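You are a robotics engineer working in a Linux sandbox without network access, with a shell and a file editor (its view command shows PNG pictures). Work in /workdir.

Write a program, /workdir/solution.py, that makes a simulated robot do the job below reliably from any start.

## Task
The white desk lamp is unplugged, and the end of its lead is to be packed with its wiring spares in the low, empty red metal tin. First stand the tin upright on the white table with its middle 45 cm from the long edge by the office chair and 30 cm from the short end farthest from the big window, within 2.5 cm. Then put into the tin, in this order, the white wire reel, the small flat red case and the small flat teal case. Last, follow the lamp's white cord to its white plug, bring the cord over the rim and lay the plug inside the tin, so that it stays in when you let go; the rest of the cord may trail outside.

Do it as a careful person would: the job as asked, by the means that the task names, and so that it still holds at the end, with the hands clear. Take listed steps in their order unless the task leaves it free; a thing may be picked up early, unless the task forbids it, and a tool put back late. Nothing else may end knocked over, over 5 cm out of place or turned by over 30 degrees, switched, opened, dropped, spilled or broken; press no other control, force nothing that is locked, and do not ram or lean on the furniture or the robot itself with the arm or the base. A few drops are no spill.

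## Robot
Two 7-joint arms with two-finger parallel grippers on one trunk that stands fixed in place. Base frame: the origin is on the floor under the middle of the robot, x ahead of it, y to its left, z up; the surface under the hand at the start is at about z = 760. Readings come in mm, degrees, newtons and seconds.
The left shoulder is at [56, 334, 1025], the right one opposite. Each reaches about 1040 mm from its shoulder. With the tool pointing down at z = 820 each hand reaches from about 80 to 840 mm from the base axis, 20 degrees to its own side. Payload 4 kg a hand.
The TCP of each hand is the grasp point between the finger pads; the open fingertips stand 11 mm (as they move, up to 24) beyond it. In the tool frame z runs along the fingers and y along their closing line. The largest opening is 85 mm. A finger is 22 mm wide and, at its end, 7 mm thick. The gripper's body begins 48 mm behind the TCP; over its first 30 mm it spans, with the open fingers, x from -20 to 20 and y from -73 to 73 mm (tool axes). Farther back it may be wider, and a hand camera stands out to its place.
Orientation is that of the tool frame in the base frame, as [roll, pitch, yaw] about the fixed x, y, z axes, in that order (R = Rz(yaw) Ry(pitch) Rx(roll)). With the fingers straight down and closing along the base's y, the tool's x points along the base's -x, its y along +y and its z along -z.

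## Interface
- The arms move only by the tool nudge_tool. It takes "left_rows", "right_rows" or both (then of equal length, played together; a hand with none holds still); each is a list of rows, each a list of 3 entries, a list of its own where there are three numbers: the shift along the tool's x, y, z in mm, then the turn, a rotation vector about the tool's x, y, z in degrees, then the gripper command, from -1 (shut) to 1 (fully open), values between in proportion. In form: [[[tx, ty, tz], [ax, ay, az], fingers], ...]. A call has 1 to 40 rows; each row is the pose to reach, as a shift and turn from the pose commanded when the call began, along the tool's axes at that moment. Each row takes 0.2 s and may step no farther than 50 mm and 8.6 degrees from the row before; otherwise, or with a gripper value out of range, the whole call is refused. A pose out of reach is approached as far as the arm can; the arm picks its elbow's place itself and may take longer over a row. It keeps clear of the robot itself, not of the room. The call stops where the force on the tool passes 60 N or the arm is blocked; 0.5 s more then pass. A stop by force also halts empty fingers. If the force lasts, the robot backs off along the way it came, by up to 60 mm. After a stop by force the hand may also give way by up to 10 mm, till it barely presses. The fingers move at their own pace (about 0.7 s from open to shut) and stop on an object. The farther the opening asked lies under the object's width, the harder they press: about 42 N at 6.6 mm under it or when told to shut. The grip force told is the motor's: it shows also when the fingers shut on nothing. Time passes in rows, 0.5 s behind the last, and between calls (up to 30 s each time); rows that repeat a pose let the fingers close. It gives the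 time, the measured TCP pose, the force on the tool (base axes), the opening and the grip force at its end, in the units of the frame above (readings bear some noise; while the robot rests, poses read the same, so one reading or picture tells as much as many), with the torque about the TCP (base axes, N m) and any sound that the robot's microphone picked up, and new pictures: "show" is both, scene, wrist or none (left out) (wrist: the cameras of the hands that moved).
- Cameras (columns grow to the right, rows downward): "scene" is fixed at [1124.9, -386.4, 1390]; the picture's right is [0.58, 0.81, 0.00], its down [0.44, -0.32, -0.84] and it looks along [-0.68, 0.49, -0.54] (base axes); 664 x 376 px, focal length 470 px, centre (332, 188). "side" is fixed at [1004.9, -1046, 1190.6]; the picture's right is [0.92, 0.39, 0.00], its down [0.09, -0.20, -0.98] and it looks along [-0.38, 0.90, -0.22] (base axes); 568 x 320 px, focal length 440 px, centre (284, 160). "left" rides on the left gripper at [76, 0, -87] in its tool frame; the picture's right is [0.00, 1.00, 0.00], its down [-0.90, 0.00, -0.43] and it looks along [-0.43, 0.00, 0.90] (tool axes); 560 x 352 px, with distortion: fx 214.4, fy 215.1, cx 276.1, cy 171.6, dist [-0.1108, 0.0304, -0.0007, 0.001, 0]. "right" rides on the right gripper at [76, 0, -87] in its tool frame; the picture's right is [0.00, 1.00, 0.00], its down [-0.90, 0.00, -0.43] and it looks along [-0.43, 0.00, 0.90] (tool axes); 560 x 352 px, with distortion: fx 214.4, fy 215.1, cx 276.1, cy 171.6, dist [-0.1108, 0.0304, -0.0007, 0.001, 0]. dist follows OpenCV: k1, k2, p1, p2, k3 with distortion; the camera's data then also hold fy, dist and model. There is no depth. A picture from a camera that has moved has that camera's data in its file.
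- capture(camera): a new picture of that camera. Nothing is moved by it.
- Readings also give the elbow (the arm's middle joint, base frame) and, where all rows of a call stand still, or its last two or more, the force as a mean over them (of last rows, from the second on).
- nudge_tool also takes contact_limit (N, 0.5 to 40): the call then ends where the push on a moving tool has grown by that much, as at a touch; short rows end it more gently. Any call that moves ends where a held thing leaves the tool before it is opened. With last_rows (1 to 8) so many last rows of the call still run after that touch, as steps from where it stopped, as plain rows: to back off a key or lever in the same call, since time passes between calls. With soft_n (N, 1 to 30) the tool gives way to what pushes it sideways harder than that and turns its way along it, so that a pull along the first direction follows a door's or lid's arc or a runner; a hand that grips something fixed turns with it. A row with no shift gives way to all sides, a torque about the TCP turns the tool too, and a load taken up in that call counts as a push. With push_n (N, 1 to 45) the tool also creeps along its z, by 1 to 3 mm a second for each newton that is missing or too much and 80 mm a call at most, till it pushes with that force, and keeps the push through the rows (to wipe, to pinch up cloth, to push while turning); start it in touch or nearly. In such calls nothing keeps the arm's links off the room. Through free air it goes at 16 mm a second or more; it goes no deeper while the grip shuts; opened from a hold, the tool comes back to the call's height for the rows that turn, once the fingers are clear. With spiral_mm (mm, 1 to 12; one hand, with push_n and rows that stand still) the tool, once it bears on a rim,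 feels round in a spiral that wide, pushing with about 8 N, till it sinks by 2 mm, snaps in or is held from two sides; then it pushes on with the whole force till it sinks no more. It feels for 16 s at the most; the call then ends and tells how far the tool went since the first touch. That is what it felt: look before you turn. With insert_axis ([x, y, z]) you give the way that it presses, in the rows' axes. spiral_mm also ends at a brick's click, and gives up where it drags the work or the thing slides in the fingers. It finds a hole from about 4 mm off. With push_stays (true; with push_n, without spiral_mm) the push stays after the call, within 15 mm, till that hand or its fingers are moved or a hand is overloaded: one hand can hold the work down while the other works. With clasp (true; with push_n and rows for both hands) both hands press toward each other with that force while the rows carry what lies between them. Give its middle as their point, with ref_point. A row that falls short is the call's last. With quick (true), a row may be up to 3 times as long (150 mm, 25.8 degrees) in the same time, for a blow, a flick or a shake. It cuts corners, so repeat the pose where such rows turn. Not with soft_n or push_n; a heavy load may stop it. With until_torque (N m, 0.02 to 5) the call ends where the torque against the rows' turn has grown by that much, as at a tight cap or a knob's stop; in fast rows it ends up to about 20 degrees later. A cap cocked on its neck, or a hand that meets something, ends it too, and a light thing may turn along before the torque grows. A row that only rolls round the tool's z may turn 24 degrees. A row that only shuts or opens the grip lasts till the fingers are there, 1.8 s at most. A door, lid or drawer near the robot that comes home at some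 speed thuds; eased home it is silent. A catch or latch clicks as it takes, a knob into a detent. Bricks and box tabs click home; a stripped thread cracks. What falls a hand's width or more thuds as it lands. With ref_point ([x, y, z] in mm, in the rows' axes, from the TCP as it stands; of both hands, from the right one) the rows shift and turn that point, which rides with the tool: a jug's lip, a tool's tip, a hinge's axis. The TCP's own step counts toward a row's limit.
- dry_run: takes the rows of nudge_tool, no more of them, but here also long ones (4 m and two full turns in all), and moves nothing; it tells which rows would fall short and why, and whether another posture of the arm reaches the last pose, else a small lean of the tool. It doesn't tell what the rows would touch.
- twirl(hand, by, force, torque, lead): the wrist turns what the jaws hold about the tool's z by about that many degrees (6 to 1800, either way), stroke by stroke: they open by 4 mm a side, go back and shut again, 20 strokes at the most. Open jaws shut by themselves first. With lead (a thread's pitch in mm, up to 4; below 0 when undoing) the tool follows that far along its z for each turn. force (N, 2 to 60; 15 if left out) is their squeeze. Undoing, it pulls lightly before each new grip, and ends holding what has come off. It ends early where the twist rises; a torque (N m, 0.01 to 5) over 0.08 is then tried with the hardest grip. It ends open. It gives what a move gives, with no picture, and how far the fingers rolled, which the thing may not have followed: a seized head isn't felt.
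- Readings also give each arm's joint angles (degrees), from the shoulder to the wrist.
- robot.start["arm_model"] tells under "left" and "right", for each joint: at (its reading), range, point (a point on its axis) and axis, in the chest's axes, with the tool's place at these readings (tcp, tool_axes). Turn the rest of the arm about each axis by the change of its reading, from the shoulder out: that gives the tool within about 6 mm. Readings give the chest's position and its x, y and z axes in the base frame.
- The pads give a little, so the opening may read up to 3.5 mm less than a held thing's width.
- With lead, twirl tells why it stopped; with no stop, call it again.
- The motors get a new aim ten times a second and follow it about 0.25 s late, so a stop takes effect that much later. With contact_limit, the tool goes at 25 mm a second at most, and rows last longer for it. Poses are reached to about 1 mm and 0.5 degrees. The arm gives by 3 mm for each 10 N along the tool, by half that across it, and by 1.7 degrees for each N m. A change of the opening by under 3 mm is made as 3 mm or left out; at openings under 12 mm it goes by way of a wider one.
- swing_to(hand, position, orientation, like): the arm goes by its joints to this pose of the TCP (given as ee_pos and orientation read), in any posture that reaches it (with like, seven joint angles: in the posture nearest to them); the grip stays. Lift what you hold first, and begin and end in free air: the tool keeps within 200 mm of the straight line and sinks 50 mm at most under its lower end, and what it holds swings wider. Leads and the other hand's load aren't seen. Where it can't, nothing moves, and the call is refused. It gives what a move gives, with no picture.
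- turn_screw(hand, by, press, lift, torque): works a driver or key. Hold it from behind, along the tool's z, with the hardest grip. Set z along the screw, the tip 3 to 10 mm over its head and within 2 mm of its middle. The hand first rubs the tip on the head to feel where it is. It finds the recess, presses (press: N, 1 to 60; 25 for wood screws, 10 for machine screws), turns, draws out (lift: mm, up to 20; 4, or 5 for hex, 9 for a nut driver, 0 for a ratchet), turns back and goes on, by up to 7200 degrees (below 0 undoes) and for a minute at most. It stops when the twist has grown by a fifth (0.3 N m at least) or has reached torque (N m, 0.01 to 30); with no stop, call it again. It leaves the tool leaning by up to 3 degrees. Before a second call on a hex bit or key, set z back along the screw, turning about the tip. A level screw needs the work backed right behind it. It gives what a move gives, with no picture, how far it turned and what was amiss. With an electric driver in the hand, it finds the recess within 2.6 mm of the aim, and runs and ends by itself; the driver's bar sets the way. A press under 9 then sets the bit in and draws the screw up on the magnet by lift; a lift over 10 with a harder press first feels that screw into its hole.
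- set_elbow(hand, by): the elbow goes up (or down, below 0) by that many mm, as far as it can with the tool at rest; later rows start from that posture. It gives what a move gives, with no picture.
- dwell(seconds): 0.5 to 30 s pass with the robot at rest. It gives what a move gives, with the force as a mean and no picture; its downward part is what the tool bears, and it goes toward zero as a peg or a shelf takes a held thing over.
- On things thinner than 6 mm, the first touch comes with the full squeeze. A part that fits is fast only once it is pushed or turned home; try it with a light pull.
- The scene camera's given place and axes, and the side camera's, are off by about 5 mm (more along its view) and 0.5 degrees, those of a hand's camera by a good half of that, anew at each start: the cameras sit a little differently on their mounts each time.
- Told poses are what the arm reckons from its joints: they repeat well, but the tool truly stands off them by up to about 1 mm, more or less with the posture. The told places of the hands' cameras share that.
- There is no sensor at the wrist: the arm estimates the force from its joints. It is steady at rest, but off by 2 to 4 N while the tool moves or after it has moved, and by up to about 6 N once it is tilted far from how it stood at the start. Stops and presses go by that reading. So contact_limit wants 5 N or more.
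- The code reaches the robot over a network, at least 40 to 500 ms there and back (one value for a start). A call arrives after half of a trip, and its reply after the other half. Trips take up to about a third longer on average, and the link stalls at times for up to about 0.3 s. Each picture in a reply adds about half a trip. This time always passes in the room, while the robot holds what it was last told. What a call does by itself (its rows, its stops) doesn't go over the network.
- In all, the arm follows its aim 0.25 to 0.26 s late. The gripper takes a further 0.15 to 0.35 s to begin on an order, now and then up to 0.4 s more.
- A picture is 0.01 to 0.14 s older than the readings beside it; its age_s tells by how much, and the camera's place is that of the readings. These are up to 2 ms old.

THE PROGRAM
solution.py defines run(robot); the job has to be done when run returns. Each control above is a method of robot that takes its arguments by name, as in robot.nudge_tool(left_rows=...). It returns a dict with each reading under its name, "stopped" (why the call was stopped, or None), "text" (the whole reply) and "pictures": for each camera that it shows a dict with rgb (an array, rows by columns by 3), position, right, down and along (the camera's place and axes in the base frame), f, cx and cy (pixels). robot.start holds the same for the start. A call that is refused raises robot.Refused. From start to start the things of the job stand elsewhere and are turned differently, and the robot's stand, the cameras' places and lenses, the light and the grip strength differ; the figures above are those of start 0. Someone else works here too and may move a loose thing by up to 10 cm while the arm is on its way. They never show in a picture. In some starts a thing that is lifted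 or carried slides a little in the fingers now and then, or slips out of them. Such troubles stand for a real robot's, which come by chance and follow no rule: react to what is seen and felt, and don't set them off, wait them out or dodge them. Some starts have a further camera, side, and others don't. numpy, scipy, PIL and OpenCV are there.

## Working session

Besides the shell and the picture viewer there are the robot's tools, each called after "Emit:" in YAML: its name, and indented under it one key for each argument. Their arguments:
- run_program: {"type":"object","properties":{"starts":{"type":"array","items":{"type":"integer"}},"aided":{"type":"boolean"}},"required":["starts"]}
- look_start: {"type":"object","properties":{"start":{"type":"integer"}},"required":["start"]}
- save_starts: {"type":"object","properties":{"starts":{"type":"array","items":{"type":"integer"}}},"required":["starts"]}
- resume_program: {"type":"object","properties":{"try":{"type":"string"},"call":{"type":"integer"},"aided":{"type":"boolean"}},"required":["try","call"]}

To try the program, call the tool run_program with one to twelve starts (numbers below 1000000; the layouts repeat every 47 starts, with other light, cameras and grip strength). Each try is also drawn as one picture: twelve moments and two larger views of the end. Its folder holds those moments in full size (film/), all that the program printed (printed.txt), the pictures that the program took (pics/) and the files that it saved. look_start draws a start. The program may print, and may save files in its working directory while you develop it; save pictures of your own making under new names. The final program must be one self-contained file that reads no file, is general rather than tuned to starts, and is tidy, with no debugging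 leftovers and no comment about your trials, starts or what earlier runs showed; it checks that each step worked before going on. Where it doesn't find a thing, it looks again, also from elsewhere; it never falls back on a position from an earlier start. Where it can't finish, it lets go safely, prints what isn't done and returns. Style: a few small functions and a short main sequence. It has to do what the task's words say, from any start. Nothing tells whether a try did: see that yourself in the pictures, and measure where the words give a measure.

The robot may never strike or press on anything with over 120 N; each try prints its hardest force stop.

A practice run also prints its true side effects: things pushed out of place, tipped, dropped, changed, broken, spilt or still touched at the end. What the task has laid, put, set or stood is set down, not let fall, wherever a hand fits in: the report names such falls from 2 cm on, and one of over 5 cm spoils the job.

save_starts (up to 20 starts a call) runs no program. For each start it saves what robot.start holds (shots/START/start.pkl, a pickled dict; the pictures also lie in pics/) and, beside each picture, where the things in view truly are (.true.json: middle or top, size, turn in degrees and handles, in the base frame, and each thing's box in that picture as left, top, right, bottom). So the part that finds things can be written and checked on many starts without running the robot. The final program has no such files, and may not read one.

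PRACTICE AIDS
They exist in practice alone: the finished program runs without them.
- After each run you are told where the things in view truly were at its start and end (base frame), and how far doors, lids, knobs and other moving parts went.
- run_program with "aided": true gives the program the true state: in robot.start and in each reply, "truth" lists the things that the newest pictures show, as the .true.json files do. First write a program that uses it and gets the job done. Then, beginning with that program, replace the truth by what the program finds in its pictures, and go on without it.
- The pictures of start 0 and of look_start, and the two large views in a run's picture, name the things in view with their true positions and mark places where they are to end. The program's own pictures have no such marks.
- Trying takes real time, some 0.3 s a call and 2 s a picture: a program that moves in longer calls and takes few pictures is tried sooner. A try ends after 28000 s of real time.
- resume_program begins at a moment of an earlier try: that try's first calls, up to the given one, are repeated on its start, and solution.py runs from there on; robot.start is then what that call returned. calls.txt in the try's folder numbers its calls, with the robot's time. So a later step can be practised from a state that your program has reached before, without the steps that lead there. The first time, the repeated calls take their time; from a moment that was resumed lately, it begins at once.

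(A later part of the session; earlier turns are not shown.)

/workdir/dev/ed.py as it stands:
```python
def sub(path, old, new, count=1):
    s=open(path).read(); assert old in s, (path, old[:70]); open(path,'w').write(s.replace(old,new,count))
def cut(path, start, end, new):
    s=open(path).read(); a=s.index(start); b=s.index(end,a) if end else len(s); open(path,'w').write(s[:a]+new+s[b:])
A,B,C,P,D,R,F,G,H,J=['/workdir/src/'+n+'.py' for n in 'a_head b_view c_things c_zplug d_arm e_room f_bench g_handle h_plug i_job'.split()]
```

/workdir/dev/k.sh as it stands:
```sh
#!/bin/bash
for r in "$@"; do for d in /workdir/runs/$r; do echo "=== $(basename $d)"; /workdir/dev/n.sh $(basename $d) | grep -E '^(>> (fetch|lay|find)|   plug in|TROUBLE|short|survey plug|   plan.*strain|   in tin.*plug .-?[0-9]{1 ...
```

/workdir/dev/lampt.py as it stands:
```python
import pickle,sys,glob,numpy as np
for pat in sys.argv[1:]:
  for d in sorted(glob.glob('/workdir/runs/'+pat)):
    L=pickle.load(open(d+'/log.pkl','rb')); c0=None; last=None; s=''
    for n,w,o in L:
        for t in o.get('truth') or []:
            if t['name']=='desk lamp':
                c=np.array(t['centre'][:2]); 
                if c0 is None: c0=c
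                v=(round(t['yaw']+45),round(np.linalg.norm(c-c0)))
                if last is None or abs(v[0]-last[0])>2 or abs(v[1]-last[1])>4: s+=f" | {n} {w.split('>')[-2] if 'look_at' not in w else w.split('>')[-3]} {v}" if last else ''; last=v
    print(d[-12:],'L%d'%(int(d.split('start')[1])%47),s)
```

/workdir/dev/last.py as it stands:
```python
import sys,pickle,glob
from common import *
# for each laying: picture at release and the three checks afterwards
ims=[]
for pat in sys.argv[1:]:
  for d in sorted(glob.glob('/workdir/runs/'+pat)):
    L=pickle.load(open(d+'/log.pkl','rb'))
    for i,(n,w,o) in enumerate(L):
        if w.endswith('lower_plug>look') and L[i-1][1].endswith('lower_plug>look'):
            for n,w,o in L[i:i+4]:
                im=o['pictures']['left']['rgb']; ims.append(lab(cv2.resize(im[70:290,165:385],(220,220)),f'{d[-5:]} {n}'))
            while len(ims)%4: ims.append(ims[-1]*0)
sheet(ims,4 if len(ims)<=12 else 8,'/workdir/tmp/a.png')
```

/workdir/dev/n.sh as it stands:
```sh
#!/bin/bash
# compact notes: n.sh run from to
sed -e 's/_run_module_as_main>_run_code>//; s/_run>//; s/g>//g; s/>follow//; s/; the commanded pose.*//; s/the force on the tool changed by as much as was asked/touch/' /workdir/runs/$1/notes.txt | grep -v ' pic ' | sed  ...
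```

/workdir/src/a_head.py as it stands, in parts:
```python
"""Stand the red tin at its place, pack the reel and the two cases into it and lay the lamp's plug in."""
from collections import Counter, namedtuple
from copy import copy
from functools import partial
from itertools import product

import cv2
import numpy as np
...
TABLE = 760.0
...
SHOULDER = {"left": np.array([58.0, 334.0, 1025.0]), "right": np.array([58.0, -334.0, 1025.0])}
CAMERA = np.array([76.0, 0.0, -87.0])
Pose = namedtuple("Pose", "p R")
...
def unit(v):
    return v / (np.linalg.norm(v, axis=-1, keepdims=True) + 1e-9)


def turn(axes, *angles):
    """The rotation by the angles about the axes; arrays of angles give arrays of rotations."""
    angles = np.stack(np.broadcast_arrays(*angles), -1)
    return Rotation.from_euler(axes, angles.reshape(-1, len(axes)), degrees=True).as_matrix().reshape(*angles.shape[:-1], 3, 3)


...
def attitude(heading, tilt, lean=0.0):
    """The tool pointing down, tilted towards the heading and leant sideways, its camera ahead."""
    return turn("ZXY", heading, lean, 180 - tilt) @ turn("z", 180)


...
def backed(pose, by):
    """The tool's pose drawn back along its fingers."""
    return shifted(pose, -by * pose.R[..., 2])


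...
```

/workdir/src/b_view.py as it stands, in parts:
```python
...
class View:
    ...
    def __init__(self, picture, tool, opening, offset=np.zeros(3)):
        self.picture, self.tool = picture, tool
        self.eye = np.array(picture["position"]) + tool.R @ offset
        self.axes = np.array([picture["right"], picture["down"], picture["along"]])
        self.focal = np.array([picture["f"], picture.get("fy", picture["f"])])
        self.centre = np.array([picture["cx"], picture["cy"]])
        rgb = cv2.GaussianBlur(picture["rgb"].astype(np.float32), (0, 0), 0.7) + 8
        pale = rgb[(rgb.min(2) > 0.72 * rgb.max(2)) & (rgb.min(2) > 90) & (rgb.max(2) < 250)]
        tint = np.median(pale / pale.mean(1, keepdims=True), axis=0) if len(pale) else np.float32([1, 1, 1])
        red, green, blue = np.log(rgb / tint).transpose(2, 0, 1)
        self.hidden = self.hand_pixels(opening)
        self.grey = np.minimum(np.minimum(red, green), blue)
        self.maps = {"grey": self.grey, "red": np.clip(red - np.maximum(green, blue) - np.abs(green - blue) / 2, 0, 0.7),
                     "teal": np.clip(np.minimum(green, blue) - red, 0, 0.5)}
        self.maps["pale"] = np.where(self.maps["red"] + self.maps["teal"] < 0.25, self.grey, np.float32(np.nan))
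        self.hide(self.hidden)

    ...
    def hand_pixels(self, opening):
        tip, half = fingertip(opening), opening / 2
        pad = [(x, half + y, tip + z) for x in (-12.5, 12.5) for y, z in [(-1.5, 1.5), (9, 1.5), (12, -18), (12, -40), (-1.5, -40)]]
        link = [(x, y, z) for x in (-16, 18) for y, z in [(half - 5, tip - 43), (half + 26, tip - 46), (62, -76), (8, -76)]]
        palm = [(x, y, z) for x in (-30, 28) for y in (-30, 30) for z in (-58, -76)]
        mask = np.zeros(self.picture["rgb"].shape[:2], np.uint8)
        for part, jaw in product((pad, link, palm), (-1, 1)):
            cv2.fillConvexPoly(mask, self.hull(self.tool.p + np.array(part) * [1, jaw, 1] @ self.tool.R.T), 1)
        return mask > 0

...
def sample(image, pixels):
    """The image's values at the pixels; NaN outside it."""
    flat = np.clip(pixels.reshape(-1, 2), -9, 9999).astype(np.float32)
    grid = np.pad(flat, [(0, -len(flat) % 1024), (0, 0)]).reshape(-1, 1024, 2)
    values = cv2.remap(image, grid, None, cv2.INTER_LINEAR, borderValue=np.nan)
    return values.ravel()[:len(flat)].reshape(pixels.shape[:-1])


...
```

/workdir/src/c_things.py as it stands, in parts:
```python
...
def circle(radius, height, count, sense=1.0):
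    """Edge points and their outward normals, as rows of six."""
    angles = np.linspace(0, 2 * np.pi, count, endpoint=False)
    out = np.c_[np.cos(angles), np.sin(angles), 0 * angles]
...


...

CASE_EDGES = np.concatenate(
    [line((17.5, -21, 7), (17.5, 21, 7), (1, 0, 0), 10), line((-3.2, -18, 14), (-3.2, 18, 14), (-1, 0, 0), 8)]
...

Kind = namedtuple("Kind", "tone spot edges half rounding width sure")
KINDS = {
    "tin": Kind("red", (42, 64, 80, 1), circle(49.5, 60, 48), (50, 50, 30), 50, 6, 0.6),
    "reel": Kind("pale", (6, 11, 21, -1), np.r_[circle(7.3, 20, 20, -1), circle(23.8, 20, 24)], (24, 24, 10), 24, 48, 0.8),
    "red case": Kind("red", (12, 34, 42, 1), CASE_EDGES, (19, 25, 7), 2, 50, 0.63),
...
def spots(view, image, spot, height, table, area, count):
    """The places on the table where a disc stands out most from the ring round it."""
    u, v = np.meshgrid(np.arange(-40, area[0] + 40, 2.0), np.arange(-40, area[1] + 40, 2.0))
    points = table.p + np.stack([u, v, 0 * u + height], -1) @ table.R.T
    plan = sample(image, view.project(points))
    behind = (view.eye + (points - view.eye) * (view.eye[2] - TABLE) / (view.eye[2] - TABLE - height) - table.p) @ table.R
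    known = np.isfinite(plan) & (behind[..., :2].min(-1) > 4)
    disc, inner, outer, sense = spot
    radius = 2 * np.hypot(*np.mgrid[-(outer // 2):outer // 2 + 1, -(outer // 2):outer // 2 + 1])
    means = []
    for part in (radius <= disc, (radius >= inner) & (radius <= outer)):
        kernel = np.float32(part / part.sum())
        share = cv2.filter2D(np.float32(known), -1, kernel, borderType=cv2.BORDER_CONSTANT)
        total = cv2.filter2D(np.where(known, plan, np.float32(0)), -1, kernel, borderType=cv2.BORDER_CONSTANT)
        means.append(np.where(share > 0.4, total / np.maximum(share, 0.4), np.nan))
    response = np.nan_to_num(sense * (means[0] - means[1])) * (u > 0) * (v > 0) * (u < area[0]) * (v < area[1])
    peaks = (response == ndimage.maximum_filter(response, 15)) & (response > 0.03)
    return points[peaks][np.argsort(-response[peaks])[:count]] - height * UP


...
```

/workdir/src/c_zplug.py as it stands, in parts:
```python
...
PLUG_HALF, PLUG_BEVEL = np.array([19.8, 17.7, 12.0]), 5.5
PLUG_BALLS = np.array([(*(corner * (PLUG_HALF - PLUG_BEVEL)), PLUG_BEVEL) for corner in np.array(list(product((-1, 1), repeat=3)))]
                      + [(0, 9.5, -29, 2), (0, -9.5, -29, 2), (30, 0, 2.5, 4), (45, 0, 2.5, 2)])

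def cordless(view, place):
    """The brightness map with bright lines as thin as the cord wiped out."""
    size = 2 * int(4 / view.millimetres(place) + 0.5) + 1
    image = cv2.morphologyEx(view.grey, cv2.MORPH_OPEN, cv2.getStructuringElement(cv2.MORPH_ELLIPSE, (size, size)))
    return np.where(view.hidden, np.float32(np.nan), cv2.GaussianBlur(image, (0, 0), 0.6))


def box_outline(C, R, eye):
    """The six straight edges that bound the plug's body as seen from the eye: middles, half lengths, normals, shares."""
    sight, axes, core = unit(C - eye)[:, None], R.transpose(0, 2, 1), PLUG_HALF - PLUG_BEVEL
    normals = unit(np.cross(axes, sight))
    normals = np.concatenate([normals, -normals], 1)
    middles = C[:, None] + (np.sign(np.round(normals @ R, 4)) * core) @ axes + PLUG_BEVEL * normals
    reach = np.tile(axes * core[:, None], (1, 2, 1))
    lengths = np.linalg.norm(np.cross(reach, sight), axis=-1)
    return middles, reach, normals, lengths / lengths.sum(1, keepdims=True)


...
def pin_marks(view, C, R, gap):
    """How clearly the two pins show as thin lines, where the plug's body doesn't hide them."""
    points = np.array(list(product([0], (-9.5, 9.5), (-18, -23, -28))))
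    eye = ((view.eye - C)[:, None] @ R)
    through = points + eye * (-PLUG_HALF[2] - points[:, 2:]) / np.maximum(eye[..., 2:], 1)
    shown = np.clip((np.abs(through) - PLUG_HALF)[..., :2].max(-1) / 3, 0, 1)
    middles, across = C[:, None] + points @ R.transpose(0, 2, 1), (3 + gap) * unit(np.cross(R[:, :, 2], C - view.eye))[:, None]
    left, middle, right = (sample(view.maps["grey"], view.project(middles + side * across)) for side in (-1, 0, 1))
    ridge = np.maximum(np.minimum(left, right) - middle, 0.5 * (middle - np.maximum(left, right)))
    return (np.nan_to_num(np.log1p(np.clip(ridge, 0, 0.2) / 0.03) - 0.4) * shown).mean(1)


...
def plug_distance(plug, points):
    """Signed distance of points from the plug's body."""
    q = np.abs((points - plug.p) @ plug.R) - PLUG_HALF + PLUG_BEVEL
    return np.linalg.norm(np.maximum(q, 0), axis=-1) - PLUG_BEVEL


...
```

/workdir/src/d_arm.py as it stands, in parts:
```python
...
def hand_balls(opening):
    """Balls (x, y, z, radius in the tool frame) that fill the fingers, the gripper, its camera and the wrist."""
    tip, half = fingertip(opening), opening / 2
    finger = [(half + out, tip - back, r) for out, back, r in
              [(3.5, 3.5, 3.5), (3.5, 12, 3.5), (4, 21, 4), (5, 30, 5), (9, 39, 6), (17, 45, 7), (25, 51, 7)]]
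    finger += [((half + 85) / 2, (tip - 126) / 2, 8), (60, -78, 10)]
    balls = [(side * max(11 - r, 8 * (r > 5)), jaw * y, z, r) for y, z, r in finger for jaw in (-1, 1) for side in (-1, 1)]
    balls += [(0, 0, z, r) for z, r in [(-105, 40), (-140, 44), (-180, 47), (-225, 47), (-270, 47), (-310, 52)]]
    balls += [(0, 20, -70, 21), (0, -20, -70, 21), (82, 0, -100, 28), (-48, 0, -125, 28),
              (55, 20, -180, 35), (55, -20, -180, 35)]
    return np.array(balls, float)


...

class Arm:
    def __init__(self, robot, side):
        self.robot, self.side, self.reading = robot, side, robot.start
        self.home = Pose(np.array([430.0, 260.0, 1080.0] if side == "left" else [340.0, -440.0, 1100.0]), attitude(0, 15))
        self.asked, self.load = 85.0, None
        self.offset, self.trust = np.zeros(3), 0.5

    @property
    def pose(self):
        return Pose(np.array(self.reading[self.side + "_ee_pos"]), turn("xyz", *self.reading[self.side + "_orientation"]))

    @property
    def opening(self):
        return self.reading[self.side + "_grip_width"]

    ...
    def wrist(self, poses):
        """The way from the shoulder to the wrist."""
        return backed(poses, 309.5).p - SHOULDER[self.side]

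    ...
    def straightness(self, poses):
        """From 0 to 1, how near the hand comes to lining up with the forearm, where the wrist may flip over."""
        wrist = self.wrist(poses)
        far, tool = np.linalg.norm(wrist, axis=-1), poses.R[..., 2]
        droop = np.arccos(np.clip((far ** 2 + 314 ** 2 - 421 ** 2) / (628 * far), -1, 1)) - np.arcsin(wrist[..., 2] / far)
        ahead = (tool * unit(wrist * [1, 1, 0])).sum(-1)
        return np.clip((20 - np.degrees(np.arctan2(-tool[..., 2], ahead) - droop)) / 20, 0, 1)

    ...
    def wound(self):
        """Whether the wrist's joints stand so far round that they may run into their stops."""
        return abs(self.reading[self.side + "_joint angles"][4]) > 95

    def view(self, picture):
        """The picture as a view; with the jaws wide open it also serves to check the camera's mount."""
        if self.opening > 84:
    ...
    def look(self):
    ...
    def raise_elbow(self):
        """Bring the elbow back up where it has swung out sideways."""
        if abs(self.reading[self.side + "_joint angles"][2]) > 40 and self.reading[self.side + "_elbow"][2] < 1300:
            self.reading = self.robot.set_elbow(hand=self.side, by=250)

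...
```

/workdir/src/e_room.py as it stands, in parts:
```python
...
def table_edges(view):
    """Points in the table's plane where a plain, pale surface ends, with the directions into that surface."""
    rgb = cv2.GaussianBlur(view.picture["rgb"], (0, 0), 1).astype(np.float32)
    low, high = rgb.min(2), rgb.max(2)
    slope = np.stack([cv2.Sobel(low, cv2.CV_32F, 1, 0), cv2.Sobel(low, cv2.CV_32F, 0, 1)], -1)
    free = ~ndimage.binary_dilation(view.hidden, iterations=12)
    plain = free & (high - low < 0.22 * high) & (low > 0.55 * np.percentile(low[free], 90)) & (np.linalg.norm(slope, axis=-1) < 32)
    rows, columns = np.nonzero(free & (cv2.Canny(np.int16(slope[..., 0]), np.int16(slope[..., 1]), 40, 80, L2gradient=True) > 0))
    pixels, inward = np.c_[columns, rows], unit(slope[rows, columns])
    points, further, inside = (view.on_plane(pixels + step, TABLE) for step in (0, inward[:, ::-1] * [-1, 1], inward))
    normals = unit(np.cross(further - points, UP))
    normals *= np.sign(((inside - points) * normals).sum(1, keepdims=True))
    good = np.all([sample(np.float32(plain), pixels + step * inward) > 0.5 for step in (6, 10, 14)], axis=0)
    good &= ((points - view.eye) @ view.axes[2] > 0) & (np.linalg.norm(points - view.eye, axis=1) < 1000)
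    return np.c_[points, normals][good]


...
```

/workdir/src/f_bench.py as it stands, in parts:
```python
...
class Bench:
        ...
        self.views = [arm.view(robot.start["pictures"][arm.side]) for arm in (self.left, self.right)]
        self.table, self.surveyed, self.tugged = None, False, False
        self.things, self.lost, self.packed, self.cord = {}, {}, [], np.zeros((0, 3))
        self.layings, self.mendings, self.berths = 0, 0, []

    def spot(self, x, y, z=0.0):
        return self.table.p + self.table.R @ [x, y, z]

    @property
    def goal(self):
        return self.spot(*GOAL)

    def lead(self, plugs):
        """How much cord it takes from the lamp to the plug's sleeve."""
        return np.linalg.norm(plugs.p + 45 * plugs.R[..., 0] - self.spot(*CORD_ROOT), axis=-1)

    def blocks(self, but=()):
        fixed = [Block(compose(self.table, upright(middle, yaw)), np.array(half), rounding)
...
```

```bash
cd /workdir/dev; for r in 242 219 220; do ./k.sh "037*$r" | sed -n '1p;/lay_plug/,$p' | cut -c1-230; done; python lampt.py '037*'; python last.py '037*'
```

```text
=== 037_start242
>> lay_plug
   plan ('left', 60, 21.8, [283.0, 455.0, 65.0], 'mark', -42.8) end askew 0 tip -10,-8 tilt 41 lean 6 twist 48 gap 30 BERTH yaw 165 dip -0 roll 15 tilt 21 lean 0 twist 40 strain 94
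>> fetch_plug
   plan ('left', 66, 14.6, [191.0, 649.0, 32.0], 'mark', -55.2) end askew 0 tip -15,9 tilt 41 lean 11 twist 58 gap 30 strain 5
   plan ('left', 48, 13.7, [283.0, 455.0, 66.0], 'mark', -43.8) face askew 0 tip -10,-8 tilt 31 lean -22 twist 40 gap 30 BERTH yaw -120 dip 15 roll 90 tilt 9 lean -0 twist 25 strain 26
short 15.7 predicted 63.1
   in tin: reel [13, 0, 14] t0 red case [12, 0, 31] t0 teal case [14, 0, 45] t0 plug [-15, 7, 66] t81 tin-goal [ 1.  -2.1] tilt 0
   plug in tin [-15.    5.5  68.7] body [-23.1  10.   70.6] cord [-0.5 -0.9 -0.1] top [-0.9  0.5  0.2] 198.3 white [100.]
TROUBLE the plug doesn't lie down in the tin
>> lay_plug
   in tin: reel [13, 0, 14] t0 red case [12, 0, 31] t0 teal case [14, 0, 45] t0 plug [-15, 7, 66] t81 tin-goal [ 1.  -2.1] tilt 0
   plug in tin [-15.1   5.4  68.5] body [-23.3   9.9  70.4] cord [-0.5 -0.9 -0.1] top [-0.9  0.5  0.2] 196.7 white [100.]
   plan ('left', 60, 19.6, [283.0, 455.0, 65.0], 'mark', -50.8) end askew 0 tip 0,-8 tilt 9 lean 6 twist 112 gap 17 BERTH yaw 165 dip 15 roll 30 tilt 44 lean -15 twist 27 strain 93
short 19.9 predicted 62.0
   in tin: reel [14, -2, 14] t0 red case [13, -2, 31] t0 teal case [17, -4, 45] t0 plug [-15, 12, 55] t21 tin-goal [1.  9.9] tilt 0
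   plug in tin [-16.5  11.1  56.6] body [-18.2  13.9  65.5] cord [-0.7 -0.7  0.1] top [-0.2  0.3  0.9] 188.4 white [100.]
=== 037_start219
>> lay_plug
   plan ('left', 66, 28.1, [280.0, 452.0, 64.0], 'mark', -60.1) side askew 29 tip 15,4 tilt 49 lean -4 twist 26 gap 10 BERTH yaw -0 dip 0 roll 0 tilt 72 lean 0 twist 37 strain 44
>> fetch_plug
   plan ('left', 66, 23.2, [199.0, 629.0, 29.0], 'mark', -77.0) side askew 0 tip 10,4 tilt 49 lean -4 twist 26 gap 6 strain 28
TROUBLE the plug left the fingers
>> lay_plug
>> find_plug
   plan ('left', 66, 25.8, [280.0, 452.0, 64.0], 'mark', -70.2) side askew 16 tip 10,-8 tilt 52 lean 0 twist 22 gap 13 BERTH yaw -0 dip 0 roll 0 tilt 84 lean 0 twist 37 strain 42
>> fetch_plug
   plan ('left', 66, 16.9, [209.0, 610.0, 30.0], 'mark', -72.1) side askew 0 tip 5,-4 tilt 52 lean 0 twist 22 gap 7 strain 30
TROUBLE the plug left the fingers
>> lay_plug
>> find_plug
   plan ('left', 66, 24.1, [280.0, 452.0, 64.0], 'mark', -80.8) side askew 18 tip 15,4 tilt 57 lean -2 twist 21 gap -2 BERTH yaw -0 dip 0 roll 0 tilt 84 lean 0 twist 37 strain 41
>> fetch_plug
   plan ('left', 66, 24.1, [220.0, 591.0, 28.0], 'mark', -97.7) side askew 0 tip 15,4 tilt 57 lean -2 twist 21 gap -2 strain 18
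   plan ('left', 66, 12.5, [280.0, 452.0, 62.0], 'mark', -13.4) side askew 18 tip 10,9 tilt 17 lean -16 twist 61 gap 30 BERTH yaw -0 dip 15 roll 0 tilt 39 lean 0 twist 36 strain 36
short 16.4 predicted 58.8
   in tin: reel [11, 4, 14] t0 red case [13, 1, 31] t0 teal case [16, 2, 45] t0 plug [-14, -6, 60] t20 tin-goal [ 0.7 -0.6] tilt 0
   plug in tin [-15.5  -7.   63.7] body [-14.7 -10.3  72.6] cord [1.  0.2 0. ] top [ 0.1 -0.3  0.9] 212.0 white [100.]
TROUBLE the plug doesn't lie down in the tin
>> lay_plug
   in tin: reel [11, 4, 14] t0 red case [13, 1, 31] t0 teal case [16, 2, 45] t0 plug [-14, -6, 60] t20 tin-goal [ 0.7 -0.6] tilt 0
   plug in tin [-15.9  -7.3  63.9] body [-14.7 -10.7  72.7] cord [ 1.   0.3 -0. ] top [ 0.1 -0.4  0.9] 209.7 white [100.]
   plan ('left', 60, 16.3, [280.0, 453.0, 59.0], 'mark', -27.4) side askew 11 tip 5,-4 tilt 17 lean -13 twist 16 gap 12 BERTH yaw 90 dip 15 roll 0 tilt 27 lean 0 twist 55 strain 79
TROUBLE the grip on the plug is 0 mm wide
>> lay_plug
   in tin: reel [11, 5, 14] t0 red case [13, 4, 31] t0 teal case [14, 7, 45] t0 plug [-9, -13, 63] t21 tin-goal [  0.7 -10.6] tilt 0
   plug in tin [ -8.9 -14.1  65.9] body [ -7.  -15.6  75.1] cord [ 0.9  0.4 -0.1] top [ 0.2 -0.2  1. ] 206.2 white [100.]
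   plan ('left', 60, 9.5, [287.0, 445.0, 59.0], 'mark', -20.7) side askew 8 tip -10,-4 tilt 17 lean -5 twist 16 gap 16 BERTH yaw 90 dip 15 roll 0 tilt 39 lean 0 twist 56 strain 73
short 22.2 predicted 51.6
   in tin: reel [10, 6, 14] t0 red case [12, 5, 31] t0 teal case [14, 7, 45] t0 plug [-23, 9, 57] t7 tin-goal [ -0.3 -10.6] tilt 0
   plug in tin [-22.4   9.1  59.3] body [-21.5   8.4  68.8] cord [0.4 0.9 0. ] top [ 0.1 -0.1  1. ] 206.7 white [100.]
=== 037_start220
>> lay_plug
   plan ('left', 60, 12.4, [284.0, 457.0, 62.0], 'mark', -16.1) side askew 8 tip 5,4 tilt 8 lean -8 twist 91 gap 30 BERTH yaw 0 dip 15 roll 0 tilt 39 lean 0 twist 36 strain 43
short 6.5 predicted 58.8
   in tin: reel [14, 0, 14] t0 red case [11, 1, 31] t0 teal case [16, 0, 45] t0 plug [-8, -6, 61] t19 tin-goal [ 4.  -2.6] tilt 0
   plug in tin [-7.4 -6.4 64. ] body [-6.3 -8.7 73.2] cord [0.9 0.4 0. ] top [ 0.1 -0.2  1. ] 198.7 white [100.]
TROUBLE the plug doesn't lie down in the tin
>> lay_plug
   in tin: reel [14, 0, 14] t0 red case [11, 1, 31] t0 teal case [16, 0, 45] t0 plug [-8, -6, 61] t19 tin-goal [ 4.  -2.6] tilt 0
   plug in tin [-8.3 -6.4 64.3] body [-6.9 -8.9 73.4] cord [ 0.9  0.4 -0. ] top [ 0.1 -0.3  1. ] 197.8 white [100.]
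   plan ('left', 60, 12.2, [285.0, 456.0, 62.0], 'mark', -25.0) side askew 8 tip -5,-4 tilt 14 lean -10 twist 12 gap 13 BERTH yaw 75 dip 15 roll 0 tilt 27 lean 0 twist 40 strain 54
short 21.8 predicted 58.8
   in tin: reel [14, 0, 14] t0 red case [11, 1, 31] t0 teal case [15, -1, 45] t0 plug [-25, 10, 60] t24 tin-goal [ 4.  -3.6] tilt 0
   plug in tin [-24.4   7.1  62.7] body [-22.2   4.9  71.6] cord [0.5 0.8 0.1] top [ 0.2 -0.2  0.9] 184.8 white [100.]
TROUBLE the plug doesn't lie down in the tin
>> lay_plug
   in tin: reel [14, 0, 14] t0 red case [11, 1, 31] t0 teal case [15, -1, 45] t0 plug [-25, 10, 60] t24 tin-goal [ 4.  -3.6] tilt 0
   plug in tin [-24.2   7.7  62.8] body [-21.9   4.8  71.6] cord [0.5 0.8 0.1] top [ 0.2 -0.3  0.9] 184.2 white [100.]
   plan ('left', 66, 12.7, [285.0, 456.0, 59.0], 'mark', -38.3) side askew 18 tip 5,0 tilt 24 lean -8 twist 34 gap 10 BERTH yaw 90 dip 15 roll 0 tilt 27 lean 0 twist 54 strain 35
TROUBLE the grip on the plug is 0 mm wide
>> lay_plug
   in tin: reel [14, 0, 14] t0 red case [12, -1, 31] t0 teal case [16, -4, 45] t0 plug [-21, 12, 50] t28 tin-goal [18.  -7.6] tilt 0
   plug in tin [-20.3   8.8  52.9] body [-19.    6.2  62. ] cord [0.4 0.9 0.2] top [ 0.1 -0.3  1. ] 173.6 white [100.]
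   in tin: reel [13, 2, 14] t0 red case [11, 1, 31] t0 teal case [13, 0, 45] t0 plug [-24, 16, 61] t10 tin-goal [-2.   0.4] tilt 0
>> lay_plug
   in tin: reel [13, 2, 14] t0 red case [11, 1, 31] t0 teal case [13, 0, 45] t0 plug [-24, 16, 61] t10 tin-goal [-2.   0.4] tilt 0
   plug in tin [-24.2  12.7  62.9] body [-22.9  12.2  72.3] cord [ 0.6  0.8 -0. ] top [ 0.1 -0.1  1. ] 177.3 white [100.]
   plan ('left', 60, 9.6, [277.0, 455.0, 59.0], 'mark', -31.9) side askew 8 tip 5,0 tilt 21 lean -1 twist 15 gap 14 BERTH yaw 90 dip 15 roll 15 tilt 42 lean -14 twist 47 strain 39
short 28.2 predicted 52.3
   in tin: reel [13, 0, 14] t0 red case [11, 0, 31] t0 teal case [14, -2, 45] t0 plug [-21, 13, 55] t24 tin-goal [-3.   5.4] tilt 0
   plug in tin [-20.   12.1  57.7] body [-17.7  10.3  66.7] cord [0.3 0.9 0.1] top [ 0.2 -0.2  1. ] 187.7 white [100.]
037_start196 L8 
037_start198 L10  | 138 lower_plug (4, 3)
037_start200 L12 
037_start201 L13  | 150 lower_plug (12, 14)
037_start217 L29  | 184 lower_plug (12, 12)
037_start219 L31  | 246 lower_plug (16, 19)
037_start220 L32  | 55 goal_is_bare (9, 11) | 168 lower_plug (14, 18)
037_start242 L7  | 130 lower_plug (19, 20)
```

View /workdir/tmp/a.png

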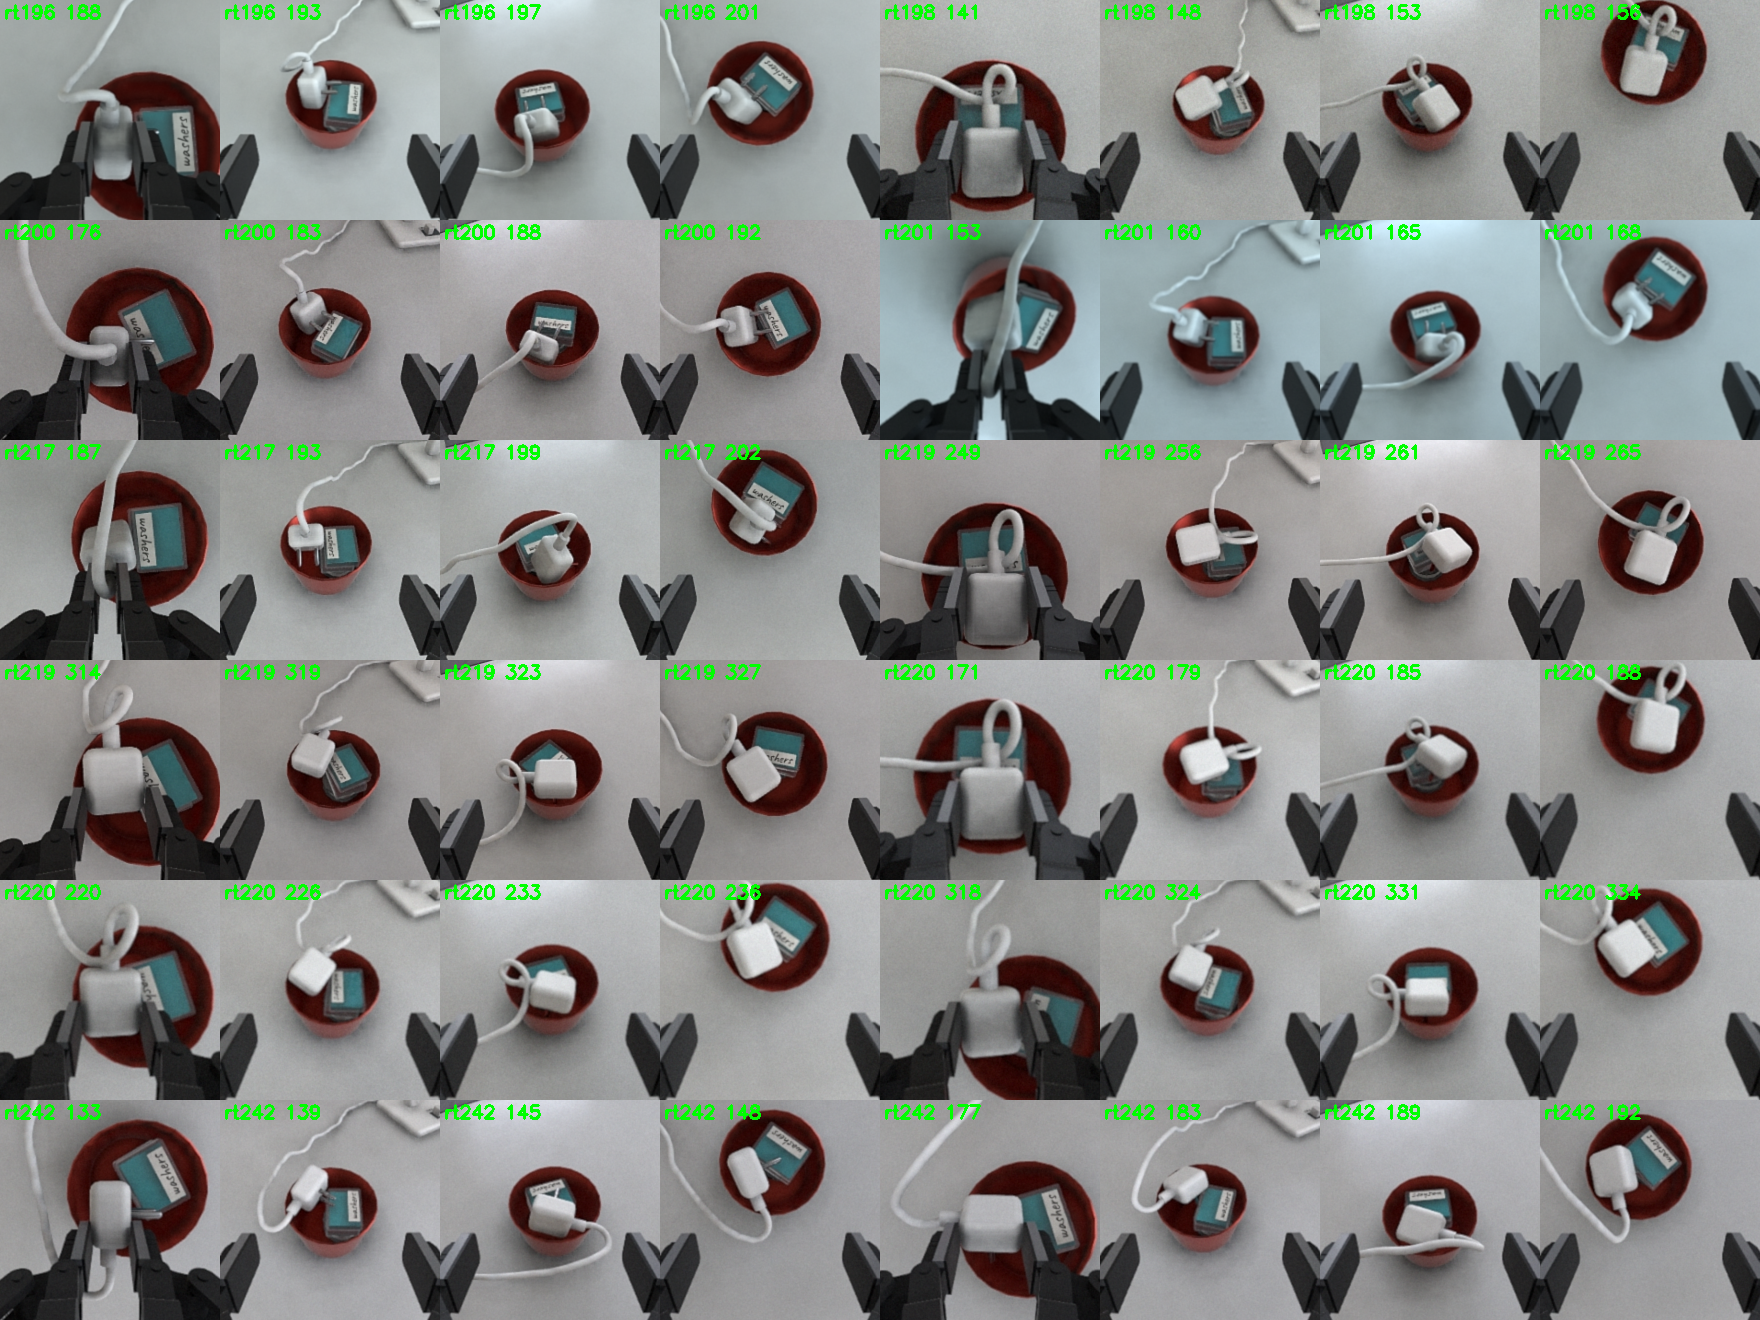

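```bash
cd /workdir; mkdir -p dev/bak/src_037 && cp src/* dev/bak/src_037/; cat src/[a-z]_*.py | grep -vE '^\s*note\(|# DEV$' > tmp/f.py; awk 'length>120{n++} END{print n}' tmp/f.py; python -m pyflakes tmp/f.py 2>&1 | head; python - <<'E'
import ast
t=ast.parse(open('/workdir/tmp/f.py').read())
fs=[(n.end_lineno-n.lineno+1,n.name) for n in ast.walk(t) if isinstance(n,ast.FunctionDef)]
print(len(fs),sorted(fs)[::-1][:25])
src=open('/workdir/tmp/f.py').read()
import re
print([n for _,n in fs if len(re.findall(r'\b'+n+r'\b',src))<2])
E
grep -n "" src/*.py | awk -F: '{l=$0; sub(/^[^:]*:[^:]*:/,"",l); if(length(l)>120 && l !~ /note\(/) print $1":"$2, length(l)}' | tr '\n' ' '
```

```text
31
python3.13: No module named pyflakes
151 [(41, 'pack'), (31, 'travel'), (29, 'plug_grips'), (23, 'take'), (21, 'stand_tin'), (21, 'look_at'), (20, 'plan_move'), (20, 'lay_plug'), (18, 'survey'), (18, 'spots'), (18, 'lower_plug'), (18, 'camera_offset'), (17, 'fit_plug'), (16, 'spot_plug'), (16, '__init__'), (15, 'table_edges'), (14, 'refine'), (14, 'recover'), (13, 'plug_score'), (13, 'inspect_plug'), (13, 'find_table'), (12, 'plug_spots'), (12, 'next_step'), (12, 'fetch_near'), (12, 'bare_table')]
[]
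src/a_head.py:32 127 src/b_view.py:19 121 src/b_view.py:59 132 src/b_view.py:60 124 src/c_things.py:24 123 src/c_things.py:37 122 src/c_zplug.py:5 131 src/c_zplug.py:17 121 src/c_zplug.py:45 127 src/d_arm.py:15 123 src/d_arm.py:50 122 src/d_arm.py:56 122 src/d_arm.py:83 122 src/e_room.py:29 131 src/e_room.py:30 129 src/f_bench.py:76 126 src/f_bench.py:90 129 src/f_bench.py:123 121 src/g_handle.py:51 129 src/g_handle.py:53 124 src/g_handle.py:111 128 src/h_plug.py:56 121 src/h_plug.py:80 142 src/h_plug.py:118 123 src/h_plug.py:123 127 src/h_plug.py:139 129 src/h_plug.py:150 129 src/h_plug.py:168 136 src/i_job.py:103 124 src/i_job.py:142 127 src/i_job.py:161 127 
```

```bash
cd /workdir/dev; python - <<'E'
from ed import *
# head
sub(A,'''"""Stand the red tin at its place, pack the reel and the two cases into it and lay the lamp's plug in."""
''','''"""Stand the red tin at its place, pack the reel and the two cases into it and lay the lamp's plug in.

The table and the things are found in the hand cameras' pictures, by fitting their outlines. Each step is checked
by sight and by the grip's width; one that fails raises Trouble and is tried anew from a fresh look.
Lengths are in mm and angles in degrees; poses are in the base frame unless another one is named.
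"""
''')
sub(A,'''    return Rotation.from_euler(axes, angles.reshape(-1, len(axes)), degrees=True).as_matrix().reshape(*angles.shape[:-1], 3, 3)
''','''    turns = Rotation.from_euler(axes, angles.reshape(-1, len(axes)), degrees=True)
    return turns.as_matrix().reshape(*angles.shape[:-1], 3, 3)
''')
# view
sub(B,'''        self.maps = {"grey": self.grey, "red": np.clip(red - np.maximum(green, blue) - np.abs(green - blue) / 2, 0, 0.7),
''','''        self.maps = {"grey": self.grey,
                     "red": np.clip(red - np.maximum(green, blue) - np.abs(green - blue) / 2, 0, 0.7),
''')
cut(B,'        pad = [(x, half + y','        palm = ','''        pad = [(x, half + y, tip + z) for x in (-12.5, 12.5)
               for y, z in [(-1.5, 1.5), (9, 1.5), (12, -18), (12, -40), (-1.5, -40)]]
        link = [(x, y, z) for x in (-16, 18)
                for y, z in [(half - 5, tip - 43), (half + 26, tip - 46), (62, -76), (8, -76)]]
''')
sub(B,'[(0, -len(flat) % 1024), (0, 0)]','[(0, 1024 - len(flat) % 1024), (0, 0)]')
# things
sub(C,'''    "reel": Kind("pale", (6, 11, 21, -1), np.r_[circle(7.3, 20, 20, -1), circle(23.8, 20, 24)], (24, 24, 10), 24, 48, 0.8),''',
'''    "reel": Kind("pale", (6, 11, 21, -1), REEL_EDGES, (24, 24, 10), 24, 48, 0.8),''')
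sub(C,'''CASE_EDGES = np.concatenate(''','''REEL_EDGES = np.r_[circle(7.3, 20, 20, -1), circle(23.8, 20, 24)]
CASE_EDGES = np.concatenate(''')
sub(C,'''Kind = namedtuple(''','''# The map in which a thing shows, its spot there (radii of a disc and a ring, and which is brighter), its edges,
# its half sizes, the rounding of its corners, its width in the jaws and the score from which a fit is trusted.
Kind = namedtuple(''')
sub(C,'''    behind = (view.eye + (points - view.eye) * (view.eye[2] - TABLE) / (view.eye[2] - TABLE - height) - table.p) @ table.R
    known = np.isfinite(plan) & (behind[..., :2].min(-1) > 4)
''','''    behind = view.eye + (points - view.eye) * (view.eye[2] - TABLE) / (view.eye[2] - TABLE - height)
    known = np.isfinite(plan) & (((behind - table.p) @ table.R)[..., :2].min(-1) > 4)
''')
# plug
cut(P,'PLUG_BALLS = ','\n\n\ndef cordless','''PLUG_CORE = PLUG_HALF - PLUG_BEVEL
PLUG_BALLS = np.array([(*(corner * PLUG_CORE), PLUG_BEVEL) for corner in product((-1, 1), repeat=3)]
                      + [(0, 9.5, -29, 2), (0, -9.5, -29, 2), (30, 0, 2.5, 4), (45, 0, 2.5, 2)])''')
sub(P,'''"""The six straight edges that bound the plug's body as seen from the eye: middles, half lengths, normals, shares."""
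    sight, axes, core = unit(C - eye)[:, None], R.transpose(0, 2, 1), PLUG_HALF - PLUG_BEVEL
''','''"""The six edges that bound the plug's body as seen from the eye: middles, half lengths, normals and shares."""
    sight, axes = unit(C - eye)[:, None], R.transpose(0, 2, 1)
''')
sub(P,'4)) * core) @ axes','4)) * PLUG_CORE) @ axes')
sub(P,'axes * core[:, None]','axes * PLUG_CORE[:, None]')
sub(P,'''    middles, across = C[:, None] + points @ R.transpose(0, 2, 1), (3 + gap) * unit(np.cross(R[:, :, 2], C - view.eye))[:, None]
''','''    middles = C[:, None] + points @ R.transpose(0, 2, 1)
    across = (3 + gap) * unit(np.cross(R[:, :, 2], C - view.eye))[:, None]
''')
sub(P,'    eye = ((view.eye - C)[:, None] @ R)\n','    eye = (view.eye - C)[:, None] @ R\n')
sub(P,'- PLUG_HALF + PLUG_BEVEL\n','- PLUG_CORE\n')
# arm
sub(D,'''    balls = [(side * max(11 - r, 8 * (r > 5)), jaw * y, z, r) for y, z, r in finger for jaw in (-1, 1) for side in (-1, 1)]
''','''    balls = [(side * max(11 - r, 8 * (r > 5)), jaw * y, z, r)
             for (y, z, r), jaw, side in product(finger, (-1, 1), (-1, 1))]
''')
sub(D,'''        self.home = Pose(np.array([430.0, 260.0, 1080.0] if side == "left" else [340.0, -440.0, 1100.0]), attitude(0, 15))
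''','''        self.home = Pose(HOME[side], attitude(0, 15))
''')
sub(A,'CAMERA = ','''HOME = {"left": np.array([430.0, 260.0, 1080.0]), "right": np.array([340.0, -440.0, 1100.0])}
CAMERA = ''')
sub(D,'''        return Pose(np.array(self.reading[self.side + "_ee_pos"]), turn("xyz", *self.reading[self.side + "_orientation"]))
''','''        return Pose(np.array(self.told("ee_pos")), turn("xyz", *self.told("orientation")))
''')
sub(D,'''    @property
    def pose(self):''','''    def told(self, name):
        return self.reading[f"{self.side}_{name}"]

    @property
    def pose(self):''')
sub(D,'self.reading[self.side + "_grip_width"]','self.told("grip_width")')
sub(D,'self.reading[self.side + "_joint angles"][4]','self.told("joint angles")[4]')
sub(D,'abs(self.reading[self.side + "_joint angles"][2]) > 40 and self.reading[self.side + "_elbow"][2] < 1300','abs(self.told("joint angles")[2]) > 40 and self.told("elbow")[2] < 1300')
sub(D,'''        droop = np.arccos(np.clip((far ** 2 + 314 ** 2 - 421 ** 2) / (628 * far), -1, 1)) - np.arcsin(wrist[..., 2] / far)
''','''        bend = np.arccos(np.clip((far ** 2 + FOREARM ** 2 - UPPER_ARM ** 2) / (2 * FOREARM * far), -1, 1))
        droop = bend - np.arcsin(wrist[..., 2] / far)
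''')
sub(D,'backed(poses, 309.5).p','backed(poses, HAND).p')
sub(A,'CAMERA = ','''UPPER_ARM, FOREARM, HAND = 421.0, 314.0, 309.5
CAMERA = ''')
sub(D,'''class Arm:
''','''class Arm:
    """An arm's last readings, the opening asked of its jaws, what they hold, and where its camera truly sits."""

''')
# room
cut(R,'    plain = free &','    pixels, inward','''    plain = free & (high - low < 0.22 * high) & (low > 0.55 * np.percentile(low[free], 90))
    plain &= np.linalg.norm(slope, axis=-1) < 32
    edges = cv2.Canny(np.int16(slope[..., 0]), np.int16(slope[..., 1]), 40, 80, L2gradient=True)
    rows, columns = np.nonzero(free & (edges > 0))
''')
E
grep -n "" ../src/*.py | awk -F: '{l=$0; sub(/^[^:]*:[^:]*:/,"",l); if(length(l)>120 && l !~ /note\(/) print $1":"$2, length(l)}' | tr '\n' ' '
```

```text
../src/f_bench.py:76 126 ../src/f_bench.py:90 129 ../src/f_bench.py:123 121 ../src/g_handle.py:51 129 ../src/g_handle.py:53 124 ../src/g_handle.py:111 128 ../src/h_plug.py:56 121 ../src/h_plug.py:80 142 ../src/h_plug.py:118 123 ../src/h_plug.py:123 127 ../src/h_plug.py:139 129 ../src/h_plug.py:150 129 ../src/h_plug.py:168 136 ../src/i_job.py:103 124 ../src/i_job.py:142 127 ../src/i_job.py:161 127 
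```

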